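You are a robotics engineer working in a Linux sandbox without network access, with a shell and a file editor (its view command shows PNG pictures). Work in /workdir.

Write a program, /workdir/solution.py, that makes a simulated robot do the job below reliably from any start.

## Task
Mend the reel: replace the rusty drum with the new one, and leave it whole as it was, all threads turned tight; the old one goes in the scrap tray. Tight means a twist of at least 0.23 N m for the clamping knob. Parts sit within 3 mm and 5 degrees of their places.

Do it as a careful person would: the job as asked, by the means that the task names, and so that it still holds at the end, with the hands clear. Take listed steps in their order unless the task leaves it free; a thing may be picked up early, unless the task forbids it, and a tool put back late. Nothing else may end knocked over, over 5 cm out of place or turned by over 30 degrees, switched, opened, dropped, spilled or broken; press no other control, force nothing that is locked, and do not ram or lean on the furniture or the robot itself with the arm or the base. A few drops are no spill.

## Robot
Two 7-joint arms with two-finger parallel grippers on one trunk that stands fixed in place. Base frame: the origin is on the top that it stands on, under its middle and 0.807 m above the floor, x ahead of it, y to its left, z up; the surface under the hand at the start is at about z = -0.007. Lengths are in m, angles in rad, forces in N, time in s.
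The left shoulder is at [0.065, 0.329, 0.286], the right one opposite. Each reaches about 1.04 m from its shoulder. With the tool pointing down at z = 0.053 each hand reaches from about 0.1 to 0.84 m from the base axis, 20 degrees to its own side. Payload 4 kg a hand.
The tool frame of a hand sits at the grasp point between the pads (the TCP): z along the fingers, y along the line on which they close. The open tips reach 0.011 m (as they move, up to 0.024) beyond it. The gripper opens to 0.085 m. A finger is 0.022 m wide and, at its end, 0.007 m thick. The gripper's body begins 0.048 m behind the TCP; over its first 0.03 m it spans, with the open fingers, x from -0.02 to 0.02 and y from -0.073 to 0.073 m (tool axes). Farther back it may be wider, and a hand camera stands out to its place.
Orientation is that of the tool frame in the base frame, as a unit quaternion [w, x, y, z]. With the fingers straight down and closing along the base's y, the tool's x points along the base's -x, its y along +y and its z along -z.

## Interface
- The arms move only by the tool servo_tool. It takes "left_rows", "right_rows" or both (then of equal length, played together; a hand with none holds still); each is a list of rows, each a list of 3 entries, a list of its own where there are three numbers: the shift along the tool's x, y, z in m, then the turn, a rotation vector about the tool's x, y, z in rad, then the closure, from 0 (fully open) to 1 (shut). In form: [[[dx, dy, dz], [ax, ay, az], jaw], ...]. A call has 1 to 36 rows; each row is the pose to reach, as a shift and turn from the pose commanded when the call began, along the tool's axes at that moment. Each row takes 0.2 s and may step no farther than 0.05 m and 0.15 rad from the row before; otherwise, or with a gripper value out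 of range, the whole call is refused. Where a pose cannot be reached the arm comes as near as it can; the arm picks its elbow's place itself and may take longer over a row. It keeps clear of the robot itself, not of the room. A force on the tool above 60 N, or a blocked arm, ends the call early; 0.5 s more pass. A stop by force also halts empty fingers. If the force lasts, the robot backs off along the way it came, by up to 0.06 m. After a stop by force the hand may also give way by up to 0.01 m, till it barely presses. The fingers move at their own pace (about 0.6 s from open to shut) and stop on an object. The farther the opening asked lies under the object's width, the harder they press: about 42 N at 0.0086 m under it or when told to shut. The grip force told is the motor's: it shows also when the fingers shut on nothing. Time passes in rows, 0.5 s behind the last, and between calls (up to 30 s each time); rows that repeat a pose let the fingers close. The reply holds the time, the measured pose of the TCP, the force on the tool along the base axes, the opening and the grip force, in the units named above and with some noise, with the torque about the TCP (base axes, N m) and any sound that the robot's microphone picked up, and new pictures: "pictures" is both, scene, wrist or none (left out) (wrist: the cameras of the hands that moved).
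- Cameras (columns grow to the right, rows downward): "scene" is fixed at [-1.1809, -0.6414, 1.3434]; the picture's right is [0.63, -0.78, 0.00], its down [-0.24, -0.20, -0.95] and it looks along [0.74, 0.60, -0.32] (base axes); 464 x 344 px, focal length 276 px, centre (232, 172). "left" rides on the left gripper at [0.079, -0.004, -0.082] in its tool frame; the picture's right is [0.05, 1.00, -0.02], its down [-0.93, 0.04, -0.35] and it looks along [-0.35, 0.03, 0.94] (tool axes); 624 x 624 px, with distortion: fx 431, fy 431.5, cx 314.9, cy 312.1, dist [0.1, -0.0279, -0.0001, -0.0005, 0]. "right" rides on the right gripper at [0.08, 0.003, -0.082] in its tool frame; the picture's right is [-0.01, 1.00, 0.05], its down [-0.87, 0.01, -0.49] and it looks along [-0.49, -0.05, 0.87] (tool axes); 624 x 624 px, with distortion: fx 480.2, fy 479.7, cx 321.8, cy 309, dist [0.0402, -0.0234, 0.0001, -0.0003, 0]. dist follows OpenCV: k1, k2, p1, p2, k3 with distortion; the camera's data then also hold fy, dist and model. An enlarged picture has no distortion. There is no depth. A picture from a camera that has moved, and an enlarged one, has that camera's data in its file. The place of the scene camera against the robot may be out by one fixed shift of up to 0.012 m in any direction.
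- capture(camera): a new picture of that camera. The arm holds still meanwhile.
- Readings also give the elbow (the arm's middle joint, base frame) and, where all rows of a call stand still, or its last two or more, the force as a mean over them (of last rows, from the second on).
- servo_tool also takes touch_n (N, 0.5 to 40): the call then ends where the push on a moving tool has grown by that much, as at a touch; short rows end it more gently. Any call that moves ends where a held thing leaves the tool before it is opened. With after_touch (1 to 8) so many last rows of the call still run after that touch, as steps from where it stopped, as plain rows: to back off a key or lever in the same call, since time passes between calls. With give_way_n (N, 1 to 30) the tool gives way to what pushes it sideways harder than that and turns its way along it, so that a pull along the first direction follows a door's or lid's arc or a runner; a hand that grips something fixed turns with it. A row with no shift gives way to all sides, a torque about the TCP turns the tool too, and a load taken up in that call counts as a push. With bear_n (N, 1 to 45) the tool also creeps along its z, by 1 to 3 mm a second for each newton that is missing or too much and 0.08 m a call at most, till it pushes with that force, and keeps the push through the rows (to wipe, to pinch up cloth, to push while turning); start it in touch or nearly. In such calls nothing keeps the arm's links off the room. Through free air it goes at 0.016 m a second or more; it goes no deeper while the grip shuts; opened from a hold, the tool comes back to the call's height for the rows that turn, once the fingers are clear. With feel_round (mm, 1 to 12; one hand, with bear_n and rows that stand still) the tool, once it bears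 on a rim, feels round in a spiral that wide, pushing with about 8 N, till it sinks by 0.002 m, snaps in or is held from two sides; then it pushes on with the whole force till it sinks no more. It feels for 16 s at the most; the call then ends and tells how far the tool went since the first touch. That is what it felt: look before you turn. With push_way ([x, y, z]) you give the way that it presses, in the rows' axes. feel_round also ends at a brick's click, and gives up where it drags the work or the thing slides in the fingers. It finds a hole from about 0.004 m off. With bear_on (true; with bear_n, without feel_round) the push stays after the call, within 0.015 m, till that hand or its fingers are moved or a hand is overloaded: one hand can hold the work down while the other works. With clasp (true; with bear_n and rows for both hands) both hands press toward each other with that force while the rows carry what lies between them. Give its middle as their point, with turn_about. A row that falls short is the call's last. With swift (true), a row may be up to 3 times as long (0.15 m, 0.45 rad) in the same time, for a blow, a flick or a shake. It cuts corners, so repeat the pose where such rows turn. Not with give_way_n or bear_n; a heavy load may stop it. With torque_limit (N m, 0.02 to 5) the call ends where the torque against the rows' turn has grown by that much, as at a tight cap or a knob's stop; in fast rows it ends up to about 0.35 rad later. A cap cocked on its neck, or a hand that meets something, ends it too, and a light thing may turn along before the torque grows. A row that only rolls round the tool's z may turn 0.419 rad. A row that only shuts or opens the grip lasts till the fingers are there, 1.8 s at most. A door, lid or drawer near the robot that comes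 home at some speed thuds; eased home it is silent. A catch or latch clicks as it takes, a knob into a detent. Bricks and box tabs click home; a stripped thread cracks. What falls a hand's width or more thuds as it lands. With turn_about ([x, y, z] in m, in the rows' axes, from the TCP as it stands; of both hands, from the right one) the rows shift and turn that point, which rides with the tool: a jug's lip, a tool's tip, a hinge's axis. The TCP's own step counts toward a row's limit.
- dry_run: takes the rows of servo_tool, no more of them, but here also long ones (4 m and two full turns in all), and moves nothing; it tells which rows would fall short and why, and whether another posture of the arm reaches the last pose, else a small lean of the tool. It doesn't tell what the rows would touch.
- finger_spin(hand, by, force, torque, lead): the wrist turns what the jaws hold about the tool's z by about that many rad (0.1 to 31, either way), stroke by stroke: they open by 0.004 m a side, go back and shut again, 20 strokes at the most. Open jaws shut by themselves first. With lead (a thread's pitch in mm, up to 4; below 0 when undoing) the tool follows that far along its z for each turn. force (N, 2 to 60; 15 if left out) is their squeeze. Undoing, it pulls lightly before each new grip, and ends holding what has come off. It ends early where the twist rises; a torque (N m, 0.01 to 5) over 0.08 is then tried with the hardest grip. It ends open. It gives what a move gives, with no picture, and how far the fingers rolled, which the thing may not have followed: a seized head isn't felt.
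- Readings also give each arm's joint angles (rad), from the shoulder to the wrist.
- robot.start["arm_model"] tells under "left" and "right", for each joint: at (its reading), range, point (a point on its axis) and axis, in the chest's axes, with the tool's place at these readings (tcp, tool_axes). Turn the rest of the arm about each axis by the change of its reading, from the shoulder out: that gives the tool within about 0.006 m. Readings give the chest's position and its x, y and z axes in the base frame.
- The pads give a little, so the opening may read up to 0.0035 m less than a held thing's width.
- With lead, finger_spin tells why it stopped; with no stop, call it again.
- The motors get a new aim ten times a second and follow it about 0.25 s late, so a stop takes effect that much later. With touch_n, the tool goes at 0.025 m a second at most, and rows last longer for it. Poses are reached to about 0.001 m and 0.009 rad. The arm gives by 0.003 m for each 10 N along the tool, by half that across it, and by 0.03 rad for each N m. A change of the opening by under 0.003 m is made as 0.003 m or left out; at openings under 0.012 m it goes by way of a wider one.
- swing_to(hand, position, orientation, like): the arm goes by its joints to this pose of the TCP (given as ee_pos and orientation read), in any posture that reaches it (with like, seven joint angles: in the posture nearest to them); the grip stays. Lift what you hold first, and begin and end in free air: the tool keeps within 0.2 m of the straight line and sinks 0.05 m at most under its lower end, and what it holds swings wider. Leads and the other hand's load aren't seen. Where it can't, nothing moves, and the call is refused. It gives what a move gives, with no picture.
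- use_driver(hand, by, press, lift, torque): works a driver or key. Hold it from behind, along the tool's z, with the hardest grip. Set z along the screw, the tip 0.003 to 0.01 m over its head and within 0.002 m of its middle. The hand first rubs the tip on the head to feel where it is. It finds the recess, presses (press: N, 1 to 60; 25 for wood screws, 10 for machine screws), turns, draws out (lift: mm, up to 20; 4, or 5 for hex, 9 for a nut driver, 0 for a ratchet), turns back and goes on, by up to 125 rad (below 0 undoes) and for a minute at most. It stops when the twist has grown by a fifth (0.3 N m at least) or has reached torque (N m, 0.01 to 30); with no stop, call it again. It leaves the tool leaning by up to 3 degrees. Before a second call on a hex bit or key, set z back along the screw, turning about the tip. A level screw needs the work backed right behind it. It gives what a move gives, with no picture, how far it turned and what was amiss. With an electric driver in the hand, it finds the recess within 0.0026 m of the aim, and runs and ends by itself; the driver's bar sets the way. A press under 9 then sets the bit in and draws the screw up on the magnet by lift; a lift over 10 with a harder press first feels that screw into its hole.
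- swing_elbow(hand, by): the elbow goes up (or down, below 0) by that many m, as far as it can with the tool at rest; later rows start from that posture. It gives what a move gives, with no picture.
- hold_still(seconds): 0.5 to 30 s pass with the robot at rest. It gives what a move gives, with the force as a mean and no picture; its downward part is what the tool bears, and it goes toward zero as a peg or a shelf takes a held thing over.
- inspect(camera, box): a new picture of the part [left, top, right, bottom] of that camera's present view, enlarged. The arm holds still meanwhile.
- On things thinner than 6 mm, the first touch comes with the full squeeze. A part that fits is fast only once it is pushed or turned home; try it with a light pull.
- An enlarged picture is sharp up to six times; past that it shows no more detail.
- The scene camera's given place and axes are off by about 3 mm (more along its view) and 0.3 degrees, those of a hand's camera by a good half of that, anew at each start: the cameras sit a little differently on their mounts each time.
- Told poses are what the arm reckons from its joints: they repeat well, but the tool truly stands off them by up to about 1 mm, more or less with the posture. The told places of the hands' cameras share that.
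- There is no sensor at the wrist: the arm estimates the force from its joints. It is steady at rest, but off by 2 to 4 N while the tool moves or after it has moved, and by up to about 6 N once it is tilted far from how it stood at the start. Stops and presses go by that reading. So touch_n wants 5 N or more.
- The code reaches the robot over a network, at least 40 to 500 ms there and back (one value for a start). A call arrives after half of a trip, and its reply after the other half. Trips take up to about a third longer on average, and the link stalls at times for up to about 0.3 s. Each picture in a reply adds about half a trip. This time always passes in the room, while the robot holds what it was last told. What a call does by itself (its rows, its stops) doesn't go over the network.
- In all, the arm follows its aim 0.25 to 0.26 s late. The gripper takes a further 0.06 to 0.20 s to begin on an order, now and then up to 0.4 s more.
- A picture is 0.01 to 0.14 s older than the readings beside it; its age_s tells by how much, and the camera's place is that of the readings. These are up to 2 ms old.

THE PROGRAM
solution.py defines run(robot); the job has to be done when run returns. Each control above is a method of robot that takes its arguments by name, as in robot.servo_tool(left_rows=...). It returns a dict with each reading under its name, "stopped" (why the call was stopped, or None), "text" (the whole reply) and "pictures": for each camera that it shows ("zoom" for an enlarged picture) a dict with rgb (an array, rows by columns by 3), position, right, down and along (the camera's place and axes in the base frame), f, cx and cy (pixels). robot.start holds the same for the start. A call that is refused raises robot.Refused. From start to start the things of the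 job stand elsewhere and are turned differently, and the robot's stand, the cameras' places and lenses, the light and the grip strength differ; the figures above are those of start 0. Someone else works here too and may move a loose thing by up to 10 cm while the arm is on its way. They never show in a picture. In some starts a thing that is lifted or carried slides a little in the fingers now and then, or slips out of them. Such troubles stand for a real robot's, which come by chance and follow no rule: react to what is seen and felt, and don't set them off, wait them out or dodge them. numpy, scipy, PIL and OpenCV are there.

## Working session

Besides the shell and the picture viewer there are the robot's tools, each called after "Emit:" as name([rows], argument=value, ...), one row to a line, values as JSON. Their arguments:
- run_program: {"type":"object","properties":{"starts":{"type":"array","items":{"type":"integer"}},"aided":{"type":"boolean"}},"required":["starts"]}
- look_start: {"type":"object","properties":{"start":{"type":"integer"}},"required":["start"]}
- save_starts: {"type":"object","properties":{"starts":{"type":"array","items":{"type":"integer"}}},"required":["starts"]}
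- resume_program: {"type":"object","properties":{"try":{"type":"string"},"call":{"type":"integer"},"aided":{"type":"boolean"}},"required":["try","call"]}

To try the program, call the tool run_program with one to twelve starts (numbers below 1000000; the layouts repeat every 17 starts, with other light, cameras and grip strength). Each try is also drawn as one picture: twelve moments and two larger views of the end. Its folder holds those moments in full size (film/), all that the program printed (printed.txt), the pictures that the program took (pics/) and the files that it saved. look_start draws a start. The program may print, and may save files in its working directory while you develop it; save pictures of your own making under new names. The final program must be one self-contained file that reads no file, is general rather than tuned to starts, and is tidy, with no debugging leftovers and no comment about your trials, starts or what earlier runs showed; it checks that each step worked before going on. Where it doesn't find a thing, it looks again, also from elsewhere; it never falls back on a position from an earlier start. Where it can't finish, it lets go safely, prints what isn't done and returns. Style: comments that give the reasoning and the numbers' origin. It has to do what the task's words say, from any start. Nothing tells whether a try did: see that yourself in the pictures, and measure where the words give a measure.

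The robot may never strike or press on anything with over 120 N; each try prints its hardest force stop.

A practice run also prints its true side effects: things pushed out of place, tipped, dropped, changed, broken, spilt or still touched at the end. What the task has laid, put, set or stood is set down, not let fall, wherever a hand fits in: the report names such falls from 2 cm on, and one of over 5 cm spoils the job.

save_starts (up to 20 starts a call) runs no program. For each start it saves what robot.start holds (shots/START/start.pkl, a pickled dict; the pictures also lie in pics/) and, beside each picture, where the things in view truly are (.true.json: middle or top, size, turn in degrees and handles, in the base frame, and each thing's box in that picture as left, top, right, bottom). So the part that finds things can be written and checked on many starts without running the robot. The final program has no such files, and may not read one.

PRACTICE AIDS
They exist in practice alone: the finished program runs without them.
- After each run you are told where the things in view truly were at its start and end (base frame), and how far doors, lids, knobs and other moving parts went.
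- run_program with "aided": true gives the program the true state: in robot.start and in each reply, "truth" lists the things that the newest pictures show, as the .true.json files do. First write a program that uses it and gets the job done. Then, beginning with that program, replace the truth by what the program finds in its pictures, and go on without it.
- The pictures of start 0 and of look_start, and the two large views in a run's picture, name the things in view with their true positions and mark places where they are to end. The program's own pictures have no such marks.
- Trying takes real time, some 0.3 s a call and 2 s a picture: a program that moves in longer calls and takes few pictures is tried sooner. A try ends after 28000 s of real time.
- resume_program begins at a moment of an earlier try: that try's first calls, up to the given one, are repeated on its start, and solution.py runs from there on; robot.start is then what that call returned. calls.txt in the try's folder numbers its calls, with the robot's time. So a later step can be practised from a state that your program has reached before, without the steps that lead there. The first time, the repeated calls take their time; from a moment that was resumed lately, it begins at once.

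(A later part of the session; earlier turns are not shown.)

```bash
cd /workdir/dev; cat src/f_handle.py
```

```text
# ---------------------------------------------------------------- moving parts

# Near its own shoulder and far from it an arm reaches the bench only with the hand tilted.
TILTS = (0, 0.2, -0.2, 0.35, -0.35, 0.5, -0.5)
# The knob's foot is this high on the frame where it rests on the start of its thread.
THREAD_START = 0.063
# A part's foot is lined up just over the axle's end, and again over the posts' pins and the step
# under the thread, where the play is down to half a millimetre.
STEPS = (AXLE_TOP + 0.003, 0.0565)
Grip = collections.namedtuple("Grip", "ease arm heading tilt")


class Handler(Bench):
    """Looks for things, picks parts up and puts them down."""

    def __init__(self, robot):
        super().__init__(robot)
        self.worker = self.grip = self.hand = None
        self.views, self.blocked = [], []

    def other(self, arm):
        return self.arms[arm is self.arms[0]]

    def rise(self, arm):
        if arm.pos[2] < self.top + HOVER - 0.005:
            arm.line(self.at_height(arm.pos, HOVER), step=0.01)

    def park(self, arm):
        if np.linalg.norm(arm.pos - arm.lookout()[0]) > 0.01:
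            self.rise(arm)
            arm.travel(*arm.lookout())

    def hover(self, arm, pos, rot):
        self.park(self.other(arm))
        self.rise(arm)
        arm.travel(self.at_height(pos, HOVER), rot)

    # ---- looking

    def look_around(self, arm):
        """Pictures of this arm's half of the bench from high up, one of them toward the back."""
        self.park(self.other(arm))
        self.park(arm)
        arm.swing(*arm.lookout())
        views = []
        for outward, tilt in ((-1.15, 0.3), (-0.6, 0.6), (-0.3, 0.3), (0.4, 0.3), (1.15, 0.3)):
            arm.swing(*arm.lookout(outward, tilt))
            views.append(arm.look())
        return views

    def survey(self):
        for arm in self.arms:
            arm.line(np.array([LANE, arm.pos[1], 0.27]))
        for arm in self.arms:
            self.park(arm)
        for _ in range(3):
            self.views = [view for arm in self.arms for view in self.look_around(arm)]
            if self.read_survey(self.views):
                return
        raise Trouble("the reel, the new drum on its board and the scrap tray were not all found")

    def hunt(self, name, view):
        """Find a thing that is not where it was: in this view, from near by, from high up, with the other arm."""
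        arm, views = view.arm, [view]
        pos, rot = self.at_height(arm.pos, HOVER), arm.rot
        if self.search(name, views):
            return
        self.rise(arm)
        for shift in ([0.08, 0, 0], [0.03, 0.08, 0], [0.03, -0.08, 0], [-0.08, 0, 0]):
            place = self.at_height(pos + rot @ shift, HOVER + 0.03)
            if self.ease(arm, place, rot, arm.opening) > 0:
                arm.line(place, rot)
                views.append(arm.look())
        if not (self.search(name, views) or self.search(name, self.look_around(arm))
                or self.search(name, self.look_around(self.other(arm)))):
            raise Trouble(f"the {name} is not to be seen")

    def check(self, name, view):
        """Bring a thing's place up to date. If it has gone, find it; the step then starts anew."""
        if name in self.stack():
            self.check("frame", view)
        if not self.refit(name, [view]):
            self.hunt(name, view)
            raise Trouble(f"the {name} was not where it had been")

    def appoint_worker(self):
        """Choose the arm that works on the reel, where the hand has to stand upright, and true its camera."""
        axle = self.things["frame"].pos

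        def merit(arm):
            rot = facing(bearing(axle - arm.shoulder))
            ease = min([arm.reach(self.at_height(axle, height), rot) for height in (0.025, HOVER)]
                       + [self.grips(arm, "plate", self.seat("plate"), 0)[0][0]])
            if arm is self.worker and ease > 0:
                return np.inf
            return ease - 0.3 * np.linalg.norm(self.things["new drum"].pos - arm.shoulder)

        arm = max(self.arms, key=merit)
        if arm is not self.worker:
            self.calibrate(arm)
            self.worker = arm

    def calibrate(self, arm):
        """Measure the frame, and how the camera sits on the hand, from two sides and by touch.

        The holes have half a millimetre of play on the axle, a third of the camera's given error.
        """
        knob = self.things["knob"]
        rots = [knob.rot @ facing(heading) for ease, heading in self.grips(arm, "knob", self.seat("knob"), 0) if ease > 0]
        rots = min(itertools.combinations(rots, 2), key=lambda pair: np.round(pair[0][:, 0] @ pair[1][:, 0], 2))
        aside = 0.03 * level(bearing(knob.pos - arm.shoulder) + np.pi / 2)
        arm.opening, views = 0.06, []
        for rot, shift in zip(np.repeat(rots, 2, 0), (aside, -aside, -aside, aside)):
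            pos = self.at_height(self.things["frame"].pos, HOVER)
            self.hover(arm, pos + shift * (self.ease(arm, pos + shift, rot, arm.opening) > 0), rot)
            views.append(arm.look())
        for reaches in ((24, 12, 6, 3), (4, 3)):
            reel = fit(self.reel(), views, [0.003, 0.003, 0.005, 0, 0, 0.02, 0.01, 0.002, 0.002, 0] + [0.003] * 3,
                       reaches=reaches)
            if reel.match < SEEN:
                self.hunt("frame", views[-1])
                raise Trouble("the frame was not where it had been")
            arm.mount_error += reel.mount_change
            self.set_frame(reel)
            self.refit("knob", views)
        # Upright views cannot tell the camera's height on the hand; shut fingers on the knob can.
        seen = self.things["knob"].world(KNOB_TOP * UP) + tip_reach(0) * UP
        arm.opening = 0
        self.hover(arm, seen, arm.rot)
        arm.line(seen + 0.008 * UP)
        if not (arm.feel(seen - 0.012 * UP, step=0.001) and arm.feel(seen - 0.012 * UP, step=0.001)):
            raise Trouble("the knob was not felt where it was seen")
        error = arm.pos[2] - seen[2]
        arm.mount_error[2] -= error
        self.set_frame(reel.changed(np.r_[error * UP, 0, 0, 0, 0]))
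        self.rise(arm)
        # The other camera needs less; its pictures of the reel from high up do for it.
        reel = fit(self.reel(), [view for view in self.views if view.arm is not arm],
                   [0.0003] * 2 + [0] * 5 + [0.002] * 3 + [0.003] * 3)
        self.other(arm).mount_error += reel.mount_change * (reel.match > SEEN)

    # ---- picking up and putting down

    def target(self, name, goal):
        """Where a part is to lie: on the frame, in the tray or, the plate, on the knob."""
        base = self.things[goal]
        if goal == "frame":
            return self.seat(name, THREAD_START if name == "knob" else None)
        if goal == "tray":
            return Body(PARTS[name].shape, base.world(0.004 * UP), base.rot, self.scale)
        return Body(PLATE, base.world(KNOB_TOP * UP), base.rot, self.scale)

    def plan(self, name, goal):
        """The best grip for a part; one that also reaches the goal, if there is such."""
        def rated(arm, tilt):
            ease, heading = next((grip for grip in self.grips(arm, name, self.things[name], tilt)
                                  if all(abs(wrap(grip[1] - way, np.pi)) > 0.6 for way in self.blocked)), (-1, 0))
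            if ease <= 0:
                return Grip(ease, arm, heading, tilt)
            if goal != "tray" and arm is not self.worker:
                there = -1
            else:
                there = 1 if goal == "bench" else self.grips(arm, name, self.target(name, goal), tilt)[0][0]
            ease = min(ease, there) + 2 if there > 0 else ease
            return Grip(ease + 0.8 * (0.5 - abs(tilt)) + 0.3 * (arm is self.worker), arm, heading, tilt)

        best = rated(self.worker, 0)
        if best.ease < 3.3:
            best = max((rated(arm, tilt) for arm in self.arms for tilt in TILTS), key=lambda grip: grip.ease)
        if best.ease <= 0:
            self.blocked = []
            raise Trouble(f"no hand has room to grip the {name}")
        return best

    def pick(self, name, grip):
        arm, width = grip.arm, PARTS[name].width * self.scale
        arm.opening = self.open_for(name)
        self.hover(arm, *self.grip_pose(name, self.things[name], grip.heading, grip.tilt))
        self.check(name, arm.look())
        pos, rot = self.grip_pose(name, self.things[name], grip.heading, grip.tilt)
        arm.line(self.at_height(pos, HOVER), rot)
        squeeze = 0.01
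        if arm.feel(pos, step=0.005) and arm.feel(pos):
            tips = self.things[name].local(arm.pos + tip_reach(arm.opening) * rot[:, 2])[2]
            if tips > PARTS[name].highest + 0.011 * abs(np.sin(grip.tilt)):
                self.blocked.append(grip.heading)
                raise Trouble(f"a finger met something beside the {name}")
            # The tips come down as they shut. A plate that lies flat would jump out of a hard pinch.
            arm.line(arm.pos + (tip_reach(width) - tip_reach(arm.opening)) * UP)
            squeeze = 0.003 if name == "plate" else squeeze
        arm.grip(width - squeeze)
        if abs(arm.width - width) > 0.004:
            raise Trouble(f"the fingers shut to {arm.width:.3f} m, not on the {name}")
        self.grip, self.hand, self.blocked = grip, Body(None, arm.pos, arm.rot), []
        self.rise(arm)

    def watch(self, name):
        """Take a picture, and see in it how the held part sits in the fingers now."""
        view = self.grip.arm.look()
        self.things[name], self.hand = self.things[name].carried(self.hand, view.hand), view.hand
        if view.arm.width < PARTS[name].width * self.scale - 0.006:
            raise Slipped(f"the {name} is no longer between the fingers")
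        if not self.refit(name, [view], slack=0.002):
            raise Trouble(f"the {name} does not sit in the fingers as it did")
        return view

    def pose_for(self, name, target):
        """The tool's pose that brings the held part to the target."""
        hand = self.hand.carried(self.things[name], target)
        return hand.pos, hand.rot

    def put(self, name, goal):
        """Set the held part down at its goal or, if this grip cannot, on the bench; tell which."""
        _, arm, heading, tilt = self.grip
        ways = [(-1, 0)]
        if goal == "tray" or goal != "bench" and arm is self.worker:
            ways = self.grips(arm, name, self.target(name, goal), tilt)
        place = goal if ways[0][0] > 0 else "bench"
        if place == "bench":
            then = self.worker if goal != "tray" else self.other(arm)
            ease, spot = self.free_spot(name, [(arm, tilt), (then, 0)])
            if ease <= 0:
                raise Trouble(f"there is no room on the bench for the {name}")
            ways = self.grips(arm, name, spot, tilt)
        # The plate goes back the same way round as it came off.
        spin = max(ways, key=lambda way: way[0] * (1 + 99 * (name == "plate" and place == "frame" and way[1] == heading)))[1]

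        def target():
            body = spot if place == "bench" else self.target(name, place)
            return body.changed(np.r_[0, 0, 0, (spin - heading) * UP, 0])

        pos, rot = self.pose_for(name, target())
        # The plate would hide the knob under it, so the hand first stops to one side.
        aside = max((side * 0.06 * rot[:, 1] * (place == "knob") for side in (1, -1)), key=lambda shift: (
            arm.reach(self.at_height(pos + shift, HOVER), rot) > 0, -abs(pos[0] + shift[0] - LANE)))
        self.hover(arm, pos + aside, rot)
        # A part that stops on the axle's step is tried again all round, by a little more than its play.
        for nudge in [np.zeros(3)] * 2 + [0.0007 * level(angle) for angle in range(0, 12, 2)]:
            view = self.watch(name)
            short = self.things[name].pos[2] - target().pos[2]
            if abs(short) < (0.0016 if place == "frame" else 0.005):
                self.release(name)
                return place == goal
            if place != "frame" and arm.pos[2] < self.top + HOVER - 0.01:
                break
            if place != "bench":
                self.check(place, view)
            pos, rot = self.pose_for(name, target())
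            self.lower(arm, pos + nudge, rot, short, [self.seat(name, step).pos[2] - target().pos[2]
                                                      for step in STEPS] if place == "frame" else [0.03])
        if place == "bench":
            self.taken |= np.linalg.norm(self.grid - spot.pos, axis=2) < 0.04
        raise Trouble(f"the {name} stopped {1000 * short:.0f} mm over its place")

    def lower(self, arm, pos, rot, height, halts):
        """Come down from this height over a pose until something is felt, lining up anew at each halt."""
        arm.line(pos + (height + 0.0015) * UP, rot)
        for halt in [halt for halt in halts if halt < height] or [height + 0.0015]:
            if arm.feel(pos + halt * UP, step=0.005):
                return
            arm.settle(pos + halt * UP, rot)
        arm.feel(pos - 0.008 * UP)

    def release(self, name):
        arm, self.grip = self.grip.arm, None
        arm.grip(self.open_for(name))
        self.rise(arm)
        self.check(name, arm.look())

    def move(self, name, goal):
        """Bring a part to its goal, by as many grips as that takes."""
        for _ in range(8):
            try:
                self.appoint_worker()
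                if not self.grip:
                    self.pick(name, self.plan(name, goal))
                if self.put(name, goal):
                    return
            except Trouble as trouble:
                print(f"{trouble}; trying again")
                self.recover(name, trouble)
        raise Trouble(f"the {name} could not be brought to the {goal}")

    def recover(self, name, trouble):
        dropper = self.grip.arm if self.grip and isinstance(trouble, Slipped) else None
        if dropper:
            self.grip = None
        for arm in self.arms:
            if not self.grip and arm.pos[2] < self.top + HOVER:
                arm.grip(self.open_for(name))
            self.rise(arm)
        if dropper:
            self.hunt(name, dropper.look())
```

```bash
cd /workdir/dev; cat src/g_job.py; cat hook.py; cat build.sh ed.py
```

```text
# ---------------------------------------------------------------- the knob's thread

LEAD = 0.0015
# A stroke turns the knob by three of its eight flats, so the jaws always meet flats again.
EIGHTH = np.pi / 4
STROKE = 3 * EIGHTH
# Rolls of more than 0.2 rad a row are too fast for the wrist, and the elbow would swing to help.
FAST, SLOW = 0.19, 0.08


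class Job(Handler):
    """The repair. The frame stands loose, so one hand presses it down while the other turns the knob."""

    def knob_pose(self, heading):
        return self.grip_pose("knob", self.things["knob"], heading, 0)

    def press_pose(self, along, side, swing, lean, roll):
        """Shut fingers on the rim of the base, near a corner, leaning away from the axle."""
        frame = self.things["frame"]
        spot = frame.world([np.clip(along, -0.073, 0.073), np.sign(side) * 0.042, BASE_TOP])
        away = bearing(spot - frame.pos) + swing
        rot = turn(lean * np.cross(UP, level(away))) @ facing(away + roll)
        # It is the lowest corner of the fingertips, 22 by 14 mm together, that touches.
        return spot + rot @ (np.sign(rot[2]) * [0.011, 0.007, tip_reach(0)]), rot

    def plan_turning(self):
        """The least heading of the worker's strokes, and a press by the other hand that leaves them room."""
        arm, helper = self.worker, self.other(self.worker)
        sweeps = []
        for least in np.arange(8) * EIGHTH:
            poses = [self.knob_pose(heading) for heading in np.linspace(least, least + STROKE, 7)]
            ease = min(self.grip_ease(arm, "knob", *pose) for pose in poses)
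            if ease > 0:
                poses += arm.route(self.at_height(poses[0][0], HOVER), poses[0][1])
                clouds = zip(*(arm.cloud(*pose, self.open_for("knob")) for pose in poses))
                sweeps.append((ease, least, [cKDTree(np.concatenate(points)) for points in clouds]))

        def rated(press):
            pos, rot = self.press_pose(*press)
            ease = min(helper.reach(pos, rot), helper.reach(self.at_height(pos, HOVER), rot))
            # A wrist bent the other way could be had only by turning the forearm over.
            if ease <= 0 or helper.posture(pos, rot)[0][5] < 0:
                return -9, 0
            ease = min(ease, self.ease(helper, pos + 0.01 * UP, rot, 0))
            if ease <= 0:
                return -9, 0
            clouds = list(zip(helper.cloud(pos, rot, 0), (0, LINK_RADIUS)))

            def room(trees):
                """The robot keeps some 12 mm between its own parts."""
                return (min(tree.query(points, distance_upper_bound=own + radius + 0.03)[0].min() - own - radius
                            for tree, own in zip(trees, (0, LINK_RADIUS)) for points, radius in clouds) - 0.012) / 0.015

            return max([(min(ease, sweep, room(trees)), least) for sweep, least, trees in sweeps] + [(-9, 0)])

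        dice, span = np.random.default_rng(0), np.array([0.1, 1, 1.3, 0.3, np.pi])
        presses = dice.uniform(-span, span, (2500, 5)) + [0, 0, 0, 0.7, 0]
        for share in (0.1, 0.06, 0.04, 0.02, 0):
            best = sorted(presses, key=rated)[-4:]
            presses = best + [press + share * span * dice.normal(size=5) for press in best for _ in range(40)]
        ease, least = rated(best[-1])
        self.turn_merit = ease
        if ease <= 0:
            raise Trouble("the hands have no room to hold the frame and turn the knob")
        return least, best[-1]

    def take_hold(self):
        """Press the frame down and bring the worker's open jaws round the knob; gives their heading."""
        self.appoint_worker()
        arm, helper = self.worker, self.other(self.worker)
        self.park(arm)
        least, press = self.plan_turning()
        arm.opening, helper.opening = self.open_for("knob"), 0
        self.hover(helper, *self.press_pose(*press))
        self.check("frame", helper.look())
        pos, rot = self.press_pose(*press)
        helper.line(self.at_height(pos, HOVER), rot)
        helper.feel(pos + 0.003 * UP, step=0.005)
        helper.send([helper.row()] * 8, bear_n=25, push_way=(-UP @ helper.rot).tolist(), bear_on=True)
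        self.press_error = helper.pos - pos
        if np.linalg.norm(helper.pos - pos) > 0.006:
            raise Trouble("the fingers did not come down on the frame's base")
        pos, rot = self.knob_pose(least)
        arm.travel(self.at_height(pos, HOVER), rot)
        self.check("knob", arm.look())
        pos, rot = self.knob_pose(least)
        arm.line(self.at_height(pos, HOVER), rot)
        if arm.feel(pos, step=0.005) and arm.feel(pos):
            raise Trouble("a finger met something beside the knob")
        return least

    def stroke(self, start, end, lift, twist, **options):
        """Bring the open jaws to one heading, grip, and turn to the other; gives the heading reached."""
        arm, width = self.worker, PARTS["knob"].width * self.scale
        pos, rot = self.knob_pose(start)
        arm.grip(self.open_for("knob"))
        arm.line(pos + lift * UP, rot, twist=FAST)
        arm.grip(width - 0.01)
        if abs(arm.width - width) > 0.004:
            raise Trouble("the fingers did not shut on the knob")
        self.twist = arm.torque[2]
        arm.line(pos + (lift + LEAD * (end - start) / (2 * np.pi)) * UP, self.knob_pose(end)[1], twist=twist, **options)
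        return start + turn_vector(arm.rot @ rot.T)[2]

    def let_go(self, least, height):
        """Both hands leave the way they came, and the worker sees how high the knob has ended."""
        arm = self.worker
        arm.grip(self.open_for("knob"))
        arm.line(arm.pos, self.knob_pose(least)[1], twist=FAST)
        self.rise(arm)
        self.things["knob"].pos = self.seat("knob", height).pos
        self.check("knob", arm.look())
        self.park(arm)
        self.park(self.other(arm))
        if abs(self.knob_over(height)) > 0.001:
            raise Trouble("the knob has not followed its thread to the end")

    def knob_over(self, height):
        return self.things["knob"].pos[2] - self.seat("knob", height).pos[2]

    def unscrew(self):
        least = self.take_hold()
        rise = -self.knob_over(THREAD_START)
        # Turning on by a millimetre's worth does no harm, as the axle still guides the loose knob.
        for lift in np.arange(0, max(rise, 0) + 0.001, LEAD * STROKE / (2 * np.pi)):
            self.stroke(least, least + STROKE, min(lift, rise), FAST if lift else SLOW)
        self.let_go(least, THREAD_START)

    def screw(self):
        heading = least = self.take_hold()
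        sink, sunk, firm = self.knob_over(PARTS["knob"].seat), 0, 0
        while firm < 2:
            if sunk > sink + 0.003:
                self.let_go(least, PARTS["knob"].seat)
                raise Trouble("the knob turns without getting tight")
            start = heading + (least + STROKE + 0.1 - heading) // EIGHTH * EIGHTH
            heading = self.stroke(start, least, -min(sunk, sink), SLOW if firm or sunk > sink - 0.0012 else FAST,
                                  torque_limit=0.5)
            sunk += LEAD * (start - heading) / (2 * np.pi)
            firm = firm + 1 if self.worker.reply["stopped"] else 0
        self.let_go(least, PARTS["knob"].seat)


def run(robot):
    job = Job(robot)
    job.survey()
    job.unscrew()
    for name, goal in (("knob", "bench"), ("plate", "knob"), ("spool", "bench"), ("rusty drum", "tray"),
                       ("new drum", "frame"), ("spool", "frame"), ("plate", "frame"), ("knob", "frame")):
        job.move(name, goal)
    job.screw()
    job.park(job.worker)


# ================= development hook (not part of the final program)
import pickle as _pickle, traceback as _tb
class _Log:
    def __init__(s, robot): s._r = robot; s.start = robot.start; s.Refused = robot.Refused; s.log = []; s.n = 0; s.truth = {}; s._t(robot.start)
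    def _t(s, r):
        t = r.get('truth') or []
        for x in t: s.truth[x['name']] = x
    def __getattr__(s, name):
        def call(**kw):
            s.n += 1
            try: r = getattr(s._r, name)(**kw)
            except Exception as e:
                print(f'  [{s.n}] REFUSED', name, e); raise
            s._t(r)
            d = {k: v for k, v in r.items() if k != 'pictures'}; d['call'] = (s.n, name, kw)
            d['pictures'] = {c: {k: v for k, v in p.items() if k != 'rgb'} for c, p in (r.get('pictures') or {}).items()}
            s.log.append(d)
            ex = [l for l in r['text'].split('\n') if not l.startswith(('t:', 'left_', 'right_', 'chest', 'head', 'left joints', 'right joints', 'stops so', 'hardest press')) and "row's line" not in l and l.strip()]
            if ex and not d['pictures']: print(f'  [{s.n}]', ex)
            return r
        return call
_run = run
def run(robot):
    global LOG
    LOG = _Log(robot)
    try: _run(LOG)
    except Exception: print(_tb.format_exc())
    finally:
        _pickle.dump(LOG.log, open('log.pkl', 'wb')); print('calls', LOG.n, 'pictures', sum(len(d['pictures']) for d in LOG.log))

import time as _time
_dbg = open('dbg.txt', 'w')
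np.set_printoptions(precision=1, suppress=True, linewidth=200)
def D(*a): print(f'[{LOG.n} t={LOG.log[-1].get("t", 0) if LOG.log else 0:.0f}]', *a, file=_dbg, flush=True)
_print = print
def print(*a, **k):
    _print(*a, **k)
    if 'file' not in k: D('PRINT', *a)
_TN = {'frame': 'reel frame', 'knob': 'clamping knob', 'plate': 'side plate', 'spool': 'strap spool', 'new drum': 'new drum', 'rusty drum': 'rusty drum', 'tray': 'scrap tray'}
def _err(name, b):
    t = {x['name']: x for x in LOG.log[-1].get('truth') or []}.get(_TN.get(name))
    if not t: return ''
    h = max(s[2] for s in b.shape.solids) / 2
    return f"TRUE err {1000 * (b.world(h * UP) - t['centre'])} tilt {t.get('tilt')}"
def _wrap(cls, name, after):
    f = getattr(cls, name)
    def g(self, *a, **k):
        before = dict(getattr(self, 'things', {})); t0 = _time.process_time()
        r = f(self, *a, **k); after(self, before, r, _time.process_time() - t0, *a, **k); return r
    setattr(cls, name, g)
STATES = []
def _state(s): return dict(n=LOG.n, things={k: (v.pos.copy(), v.rot.copy(), v.scale) for k, v in s.things.items()}, top=s.top, scale=s.scale, mount=[a.mount_error.copy() for a in s.arms], tint=[a.bench_tint for a in s.arms], worker=s.worker and s.worker.hand)
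def _refit(s, before, r, dt, name, views, **k):
    b = s.things.get(name)
    if b is None or name not in before: return D('found', name, r, b and f'{b.match:.2f}')
    st = _state(s); st['before'] = {k: (v.pos, v.rot, v.scale) for k, v in before.items()}; st['name'] = name; STATES.append(st); _pickle.dump((STATES, s.taken), open('states.pkl', 'wb'))
    D('  fit', name, 'ok' if r else 'FAILED', f'{b.match:.2f} d', 1000 * (b.pos - before[name].pos), f'dyaw {np.degrees(wrap(b.yaw - before[name].yaw)):.1f} tilt {np.degrees(b.tilt):.1f} h {1000 * (b.pos[2] - s.top) / s.scale:.1f}', _err(name, b))
_wrap(Bench, 'refit', _refit); _wrap(Bench, 'search', _refit)
_wrap(Bench, 'read_survey', lambda s, b, r, dt, *a: D('survey', r, f'{dt:.0f}s'))
_wrap(Handler, 'calibrate', lambda s, b, r, dt, arm: D('calibrated', arm.hand, *[1000 * a.mount_error for a in s.arms], f'top {1000 * s.top:.1f} scale {s.scale:.3f}'))
_wrap(Handler, 'plan', lambda s, b, r, dt, *a: D('PLAN', *a, f'{r.ease:.2f} {r.arm.hand} {r.heading:.2f} tilt {r.tilt} {dt:.0f}s'))
_wrap(Handler, 'pick', lambda s, b, r, dt, name, g: D('picked', name, g.arm.width))
_wrap(Handler, 'put', lambda s, b, r, dt, *a: D('put', *a, r, np.round(s.things[a[0]].pos * 1000)))
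_wrap(Arm, 'feel', lambda s, b, r, dt, pos, **k: r and D('  touch', 1000 * (s.pos - pos), s.force))
_wrap(Job, 'plan_turning', lambda s, b, r, dt: D('turning', f'{s.turn_merit:.2f}', [round(float(x), 2) for x in r[1]], f'{dt:.0f}s'))
_wrap(Job, 'take_hold', lambda s, b, r, dt: D('hold', 1000 * s.press_error, s.other(s.worker).force))
_wrap(Job, 'stroke', lambda s, b, r, dt, *a, **k: D('  stroke', s.worker.reply['stopped'] and 'STOP', f'{r - a[0]:.2f} {s.worker.torque[2] - s.twist:.2f} w {1000 * s.worker.width:.1f}', s.worker.force, 'H', np.array(s.worker.reply[s.other(s.worker).hand + '_force']), f'q3 {s.worker.joints[2]:.2f}'))
#!/bin/bash
cd /workdir/dev; if [ "$1" = final ]; then cat src/*.py > ../solution.py; else cat src/*.py $@ hook.py > ../solution.py; fi; python3 -m py_compile ../solution.py && wc -l ../solution.py
def sub(f, a, b):
    f = '/workdir/dev/src/' + {x[0]: x for x in __import__('os').listdir('/workdir/dev/src')}[f] if len(f) == 1 else f
    s = open(f).read(); assert s.count(a) == 1, (f, a, s.count(a)); open(f, 'w').write(s.replace(a, b))
def between(f, a, b, new):
    f = '/workdir/dev/src/' + {x[0]: x for x in __import__('os').listdir('/workdir/dev/src')}[f] if len(f) == 1 else f
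    s = open(f).read(); i = s.index(a); j = s.index(b, i + 1) if b else len(s); open(f, 'w').write(s[:i] + new + s[j:])
```

```bash
cd /workdir; ls runs | tail -8; for d in runs/024*; do echo == $d; ls $d; done; d=$(ls -d runs/024* | head -1); cut -c1-170 $d/dbg.txt | head -60
```

```text
021_start6
021_start9
022_start0
023_start0
024_start0
024_start14
024_start3
024_start6
== runs/024_start0
calls.txt
dbg.txt
film
film.png
log.pkl
pics
printed.txt
solution.py
states.pkl
== runs/024_start14
calls.txt
dbg.txt
film
film.png
log.pkl
pics
printed.txt
solution.py
states.pkl
== runs/024_start3
calls.txt
dbg.txt
film
film.png
log.pkl
pics
printed.txt
solution.py
states.pkl
== runs/024_start6
calls.txt
dbg.txt
film
film.png
log.pkl
pics
printed.txt
solution.py
states.pkl
[30 t=70] found new drum True 0.79
[30 t=70] survey True 34s
[40 t=126]   fit knob ok 0.77 d [ 0.1 -0.1 -0.2] dyaw 22.6 tilt 0.0 h 54.6 TRUE err [ 0.2 -0.3 -0.7] tilt 0
[40 t=126]   fit knob ok 0.78 d [ 0. -0. -0.] dyaw 0.3 tilt 0.0 h 54.6 TRUE err [ 0.2 -0.3 -0.6] tilt 0
[43 t=134]   touch [-0.  -0.  11.8] [ 0.9 -1.6  1.7]
[44 t=135]   touch [ 0.1  0.2 11.8] [ 0.4 -1.3  1.2]
[45 t=137] calibrated right [-1.2 -0.4  1.7  0.4  1.4  3.4] [ 0.9 -1.4  0.2 -1.3 -0.8 -0.2] top -6.8 scale 1.029
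[47 t=148] turning 0.18 [0.1, -0.92, -0.65, 0.67, 2.12] 4s
[50 t=161]   fit frame ok 0.58 d [-2.  -1.3  0. ] dyaw 0.0 tilt 0.0 h 0.0 TRUE err [-1.9 -1.5 -1. ] tilt 0
[56 t=179]   fit frame ok 0.54 d [1.9 1.1 0. ] dyaw 0.1 tilt 0.0 h 0.0 TRUE err [ 0.  -0.4 -1. ] tilt 0
[56 t=179]   fit knob ok 0.83 d [-0.1  0.1 -0.2] dyaw -0.4 tilt 0.0 h 54.4 TRUE err [ 0.  -0.4 -0.9] tilt 0
[58 t=183] hold [-0.7 -0.5 -1.7] [ 2.2  1.4 24.6]
[62 t=193]   stroke None 2.36 -0.10 w 30.8 [1.4 1.8 0.8] H [ 2.   1.  24.2] q3 -0.68
[66 t=202]   stroke None 2.36 0.10 w 31.2 [-0.4 -0.4  1.7] H [ 1.8  0.8 24.2] q3 -0.66
[70 t=211]   stroke None 2.36 -0.12 w 31.2 [-1.6 -2.1 -0.7] H [ 1.8  0.7 24.2] q3 -0.67
[74 t=220]   stroke None 2.36 -0.11 w 31.2 [-1.6 -1.4  0.7] H [ 1.7  0.7 24.3] q3 -0.68
[78 t=229]   stroke None 2.36 -0.07 w 31.2 [-0.4 -0.2  0.3] H [ 1.7  0.3 24.2] q3 -0.67
[82 t=238]   stroke None 2.37 -0.04 w 31.2 [-2.  -1.7  1.9] H [ 1.5  0.2 24. ] q3 -0.68
[86 t=248]   stroke None 2.36 0.13 w 31.2 [-3.3  1.7  1.8] H [ 1.6 -0.1 24.2] q3 -0.68
[90 t=257]   stroke None 2.36 0.13 w 31.6 [-1.6 -0.4  0.3] H [ 1.3  0.  24.3] q3 -0.68
[94 t=266]   stroke None 2.37 -0.05 w 31.2 [-1.4 -4.7  0.5] H [ 1.1  0.3 23.9] q3 -0.68
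[98 t=275]   stroke None 2.37 0.00 w 31.6 [-3.2  0.1  0.8] H [ 1.   0.5 23.9] q3 -0.69
[102 t=284]   stroke None 2.36 0.12 w 31.6 [-4.4  0.6  1.9] H [ 0.9 -0.4 23.7] q3 -0.71
[106 t=294]   stroke None 2.36 0.02 w 31.6 [-4.6  1.   1.7] H [ 1.5 -2.1 23.6] q3 -0.72
[110 t=303]   stroke None 2.36 -0.21 w 31.2 [-4.   0.  -0.5] H [ 1.7 -1.7 23.8] q3 -0.74
[114 t=312]   stroke None 2.35 0.08 w 31.2 [-0.6 -4.8  0.8] H [ 1.  -0.2 23.7] q3 -0.73
[118 t=322]   stroke None 2.35 -0.16 w 30.8 [-0.9 -3.5  3.3] H [ 1.2  0.  23.9] q3 -0.74
[122 t=331]   stroke None 2.36 0.00 w 30.8 [-2.2 -1.2 -0.1] H [ 1.6  0.  24.3] q3 -0.75
[126 t=340]   stroke None 2.36 0.05 w 30.8 [-3.6 -2.1  2. ] H [ 1.7  0.1 24. ] q3 -0.77
[130 t=350]   stroke None 2.36 -0.30 w 31.2 [-3.6 -0.2 -0.8] H [ 1.8 -0.3 24.2] q3 -0.77
[134 t=357]   fit frame ok 0.57 d [ 0.7 -1.   0. ] dyaw 1.1 tilt 0.0 h 0.0 TRUE err [ 0.7 -0.4 -1. ] tilt 0
[134 t=357]   fit knob ok 0.87 d [ 0.1 -0.  -0.7] dyaw 0.5 tilt 0.0 h 62.3 TRUE err [ 0.8 -0.4 -0.8] tilt 0
[139 t=379] PLAN knob bench 3.69 right 5.50 tilt 0 0s
[142 t=390]   fit frame ok 0.73 d [0.3 0.  0. ] dyaw -0.1 tilt 0.0 h 0.0 TRUE err [ 1.  -0.3 -1. ] tilt 0
[142 t=390]   fit knob ok 0.77 d [-0.2 -0.   0.4] dyaw 0.1 tilt 0.0 h 62.7 TRUE err [ 0.9 -0.4 -0.4] tilt 0
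[146 t=396] picked knob 0.0308
[147 t=398] PRINT   [147] ['stopped in row 5 (right hand): the held thing left the tool; the commanded pose is now the measured one']
[147 t=398] PRINT the part slipped out of the fingers; trying again
[148 t=398]   fit knob FAILED 0.77 d [0. 0. 0.] dyaw 0.0 tilt 0.0 h 62.7 TRUE err [-53.1 -25.4  -0.4] tilt 0
[154 t=407]   fit knob ok 0.74 d [53.2 25.1  0.5] dyaw 39.5 tilt 0.8 h 63.2 TRUE err [ 0.1 -0.2  0.1] tilt 0
[154 t=407] PLAN knob bench 3.69 right 4.71 tilt 0 0s
[156 t=410]   fit knob ok 0.77 d [0.  0.2 0. ] dyaw -0.6 tilt 0.8 h 63.2 TRUE err [0.2 0.  0.1] tilt 0
[160 t=416] PRINT   [160] ['stopped in row 4 (right hand): the held thing left the tool; the commanded pose is now the measured one']
[160 t=416] PRINT the part slipped out of the fingers; trying again
[161 t=417]   fit knob FAILED 0.77 d [0. 0. 0.] dyaw 0.0 tilt 0.8 h 63.2 TRUE err [-0.8  0.   0.1] tilt 0
[169 t=429]   fit knob FAILED 0.77 d [0. 0. 0.] dyaw 0.0 tilt 0.8 h 63.2 TRUE err [-0.8  0.   0.1] tilt 0
[182 t=462]   fit knob ok 0.87 d [ -2.5   5.9 -10.3] dyaw 1.4 tilt 1.9 h 53.2 TRUE err [ -3.1   5.6 -10.2] tilt 0
[182 t=462] PLAN knob bench 3.69 right 4.71 tilt 0 0s
[185 t=477]   fit knob FAILED 0.87 d [0. 0. 0.] dyaw 0.0 tilt 1.9 h 53.2 TRUE err [ -3.1   5.6 -10.2] tilt 0
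[185 t=477]   fit knob ok 0.79 d [ 3.7 -5.8  9.2] dyaw -1.2 tilt 0.6 h 62.1 TRUE err [ 0.4  0.1 -1. ] tilt 0
[185 t=477] PRINT the knob was not where it had been; trying again
[186 t=479] PLAN knob bench 3.69 right 4.71 tilt 0 0s
[188 t=481]   fit knob ok 0.80 d [-0.1 -0.3  0. ] dyaw -0.0 tilt 0.6 h 62.1 TRUE err [ 0.4 -0.2 -1. ] tilt 0
[192 t=487] picked knob 0.0308
[194 t=490]   fit knob ok 0.72 d [-0.1  0.1  0. ] dyaw -0.6 tilt 0.3 h 99.4 TRUE err [-0.1 -0.6 -1.6] tilt 1
[196 t=494]   touch [ 0.2  0.3 34.2] [  0.9   0.9 -13.3]
[197 t=495]   fit knob ok 0.72 d [-0.  -0.1  0. ] dyaw 0.4 tilt 0.3 h 62.3 TRUE err [ 0.3 -0.6 -0.8] tilt 0
[197 t=495] PRINT the knob stopped 64 mm over its place; trying again
[200 t=500]   fit knob ok 0.86 d [-0.  -0.2  0. ] dyaw 0.3 tilt 0.1 h 99.6 TRUE err [ 0.2 -1.1 -1.4] tilt 1
[202 t=502]   touch [-0.3  0.5 61.5] [  0.2   0.8 -11.6]
```

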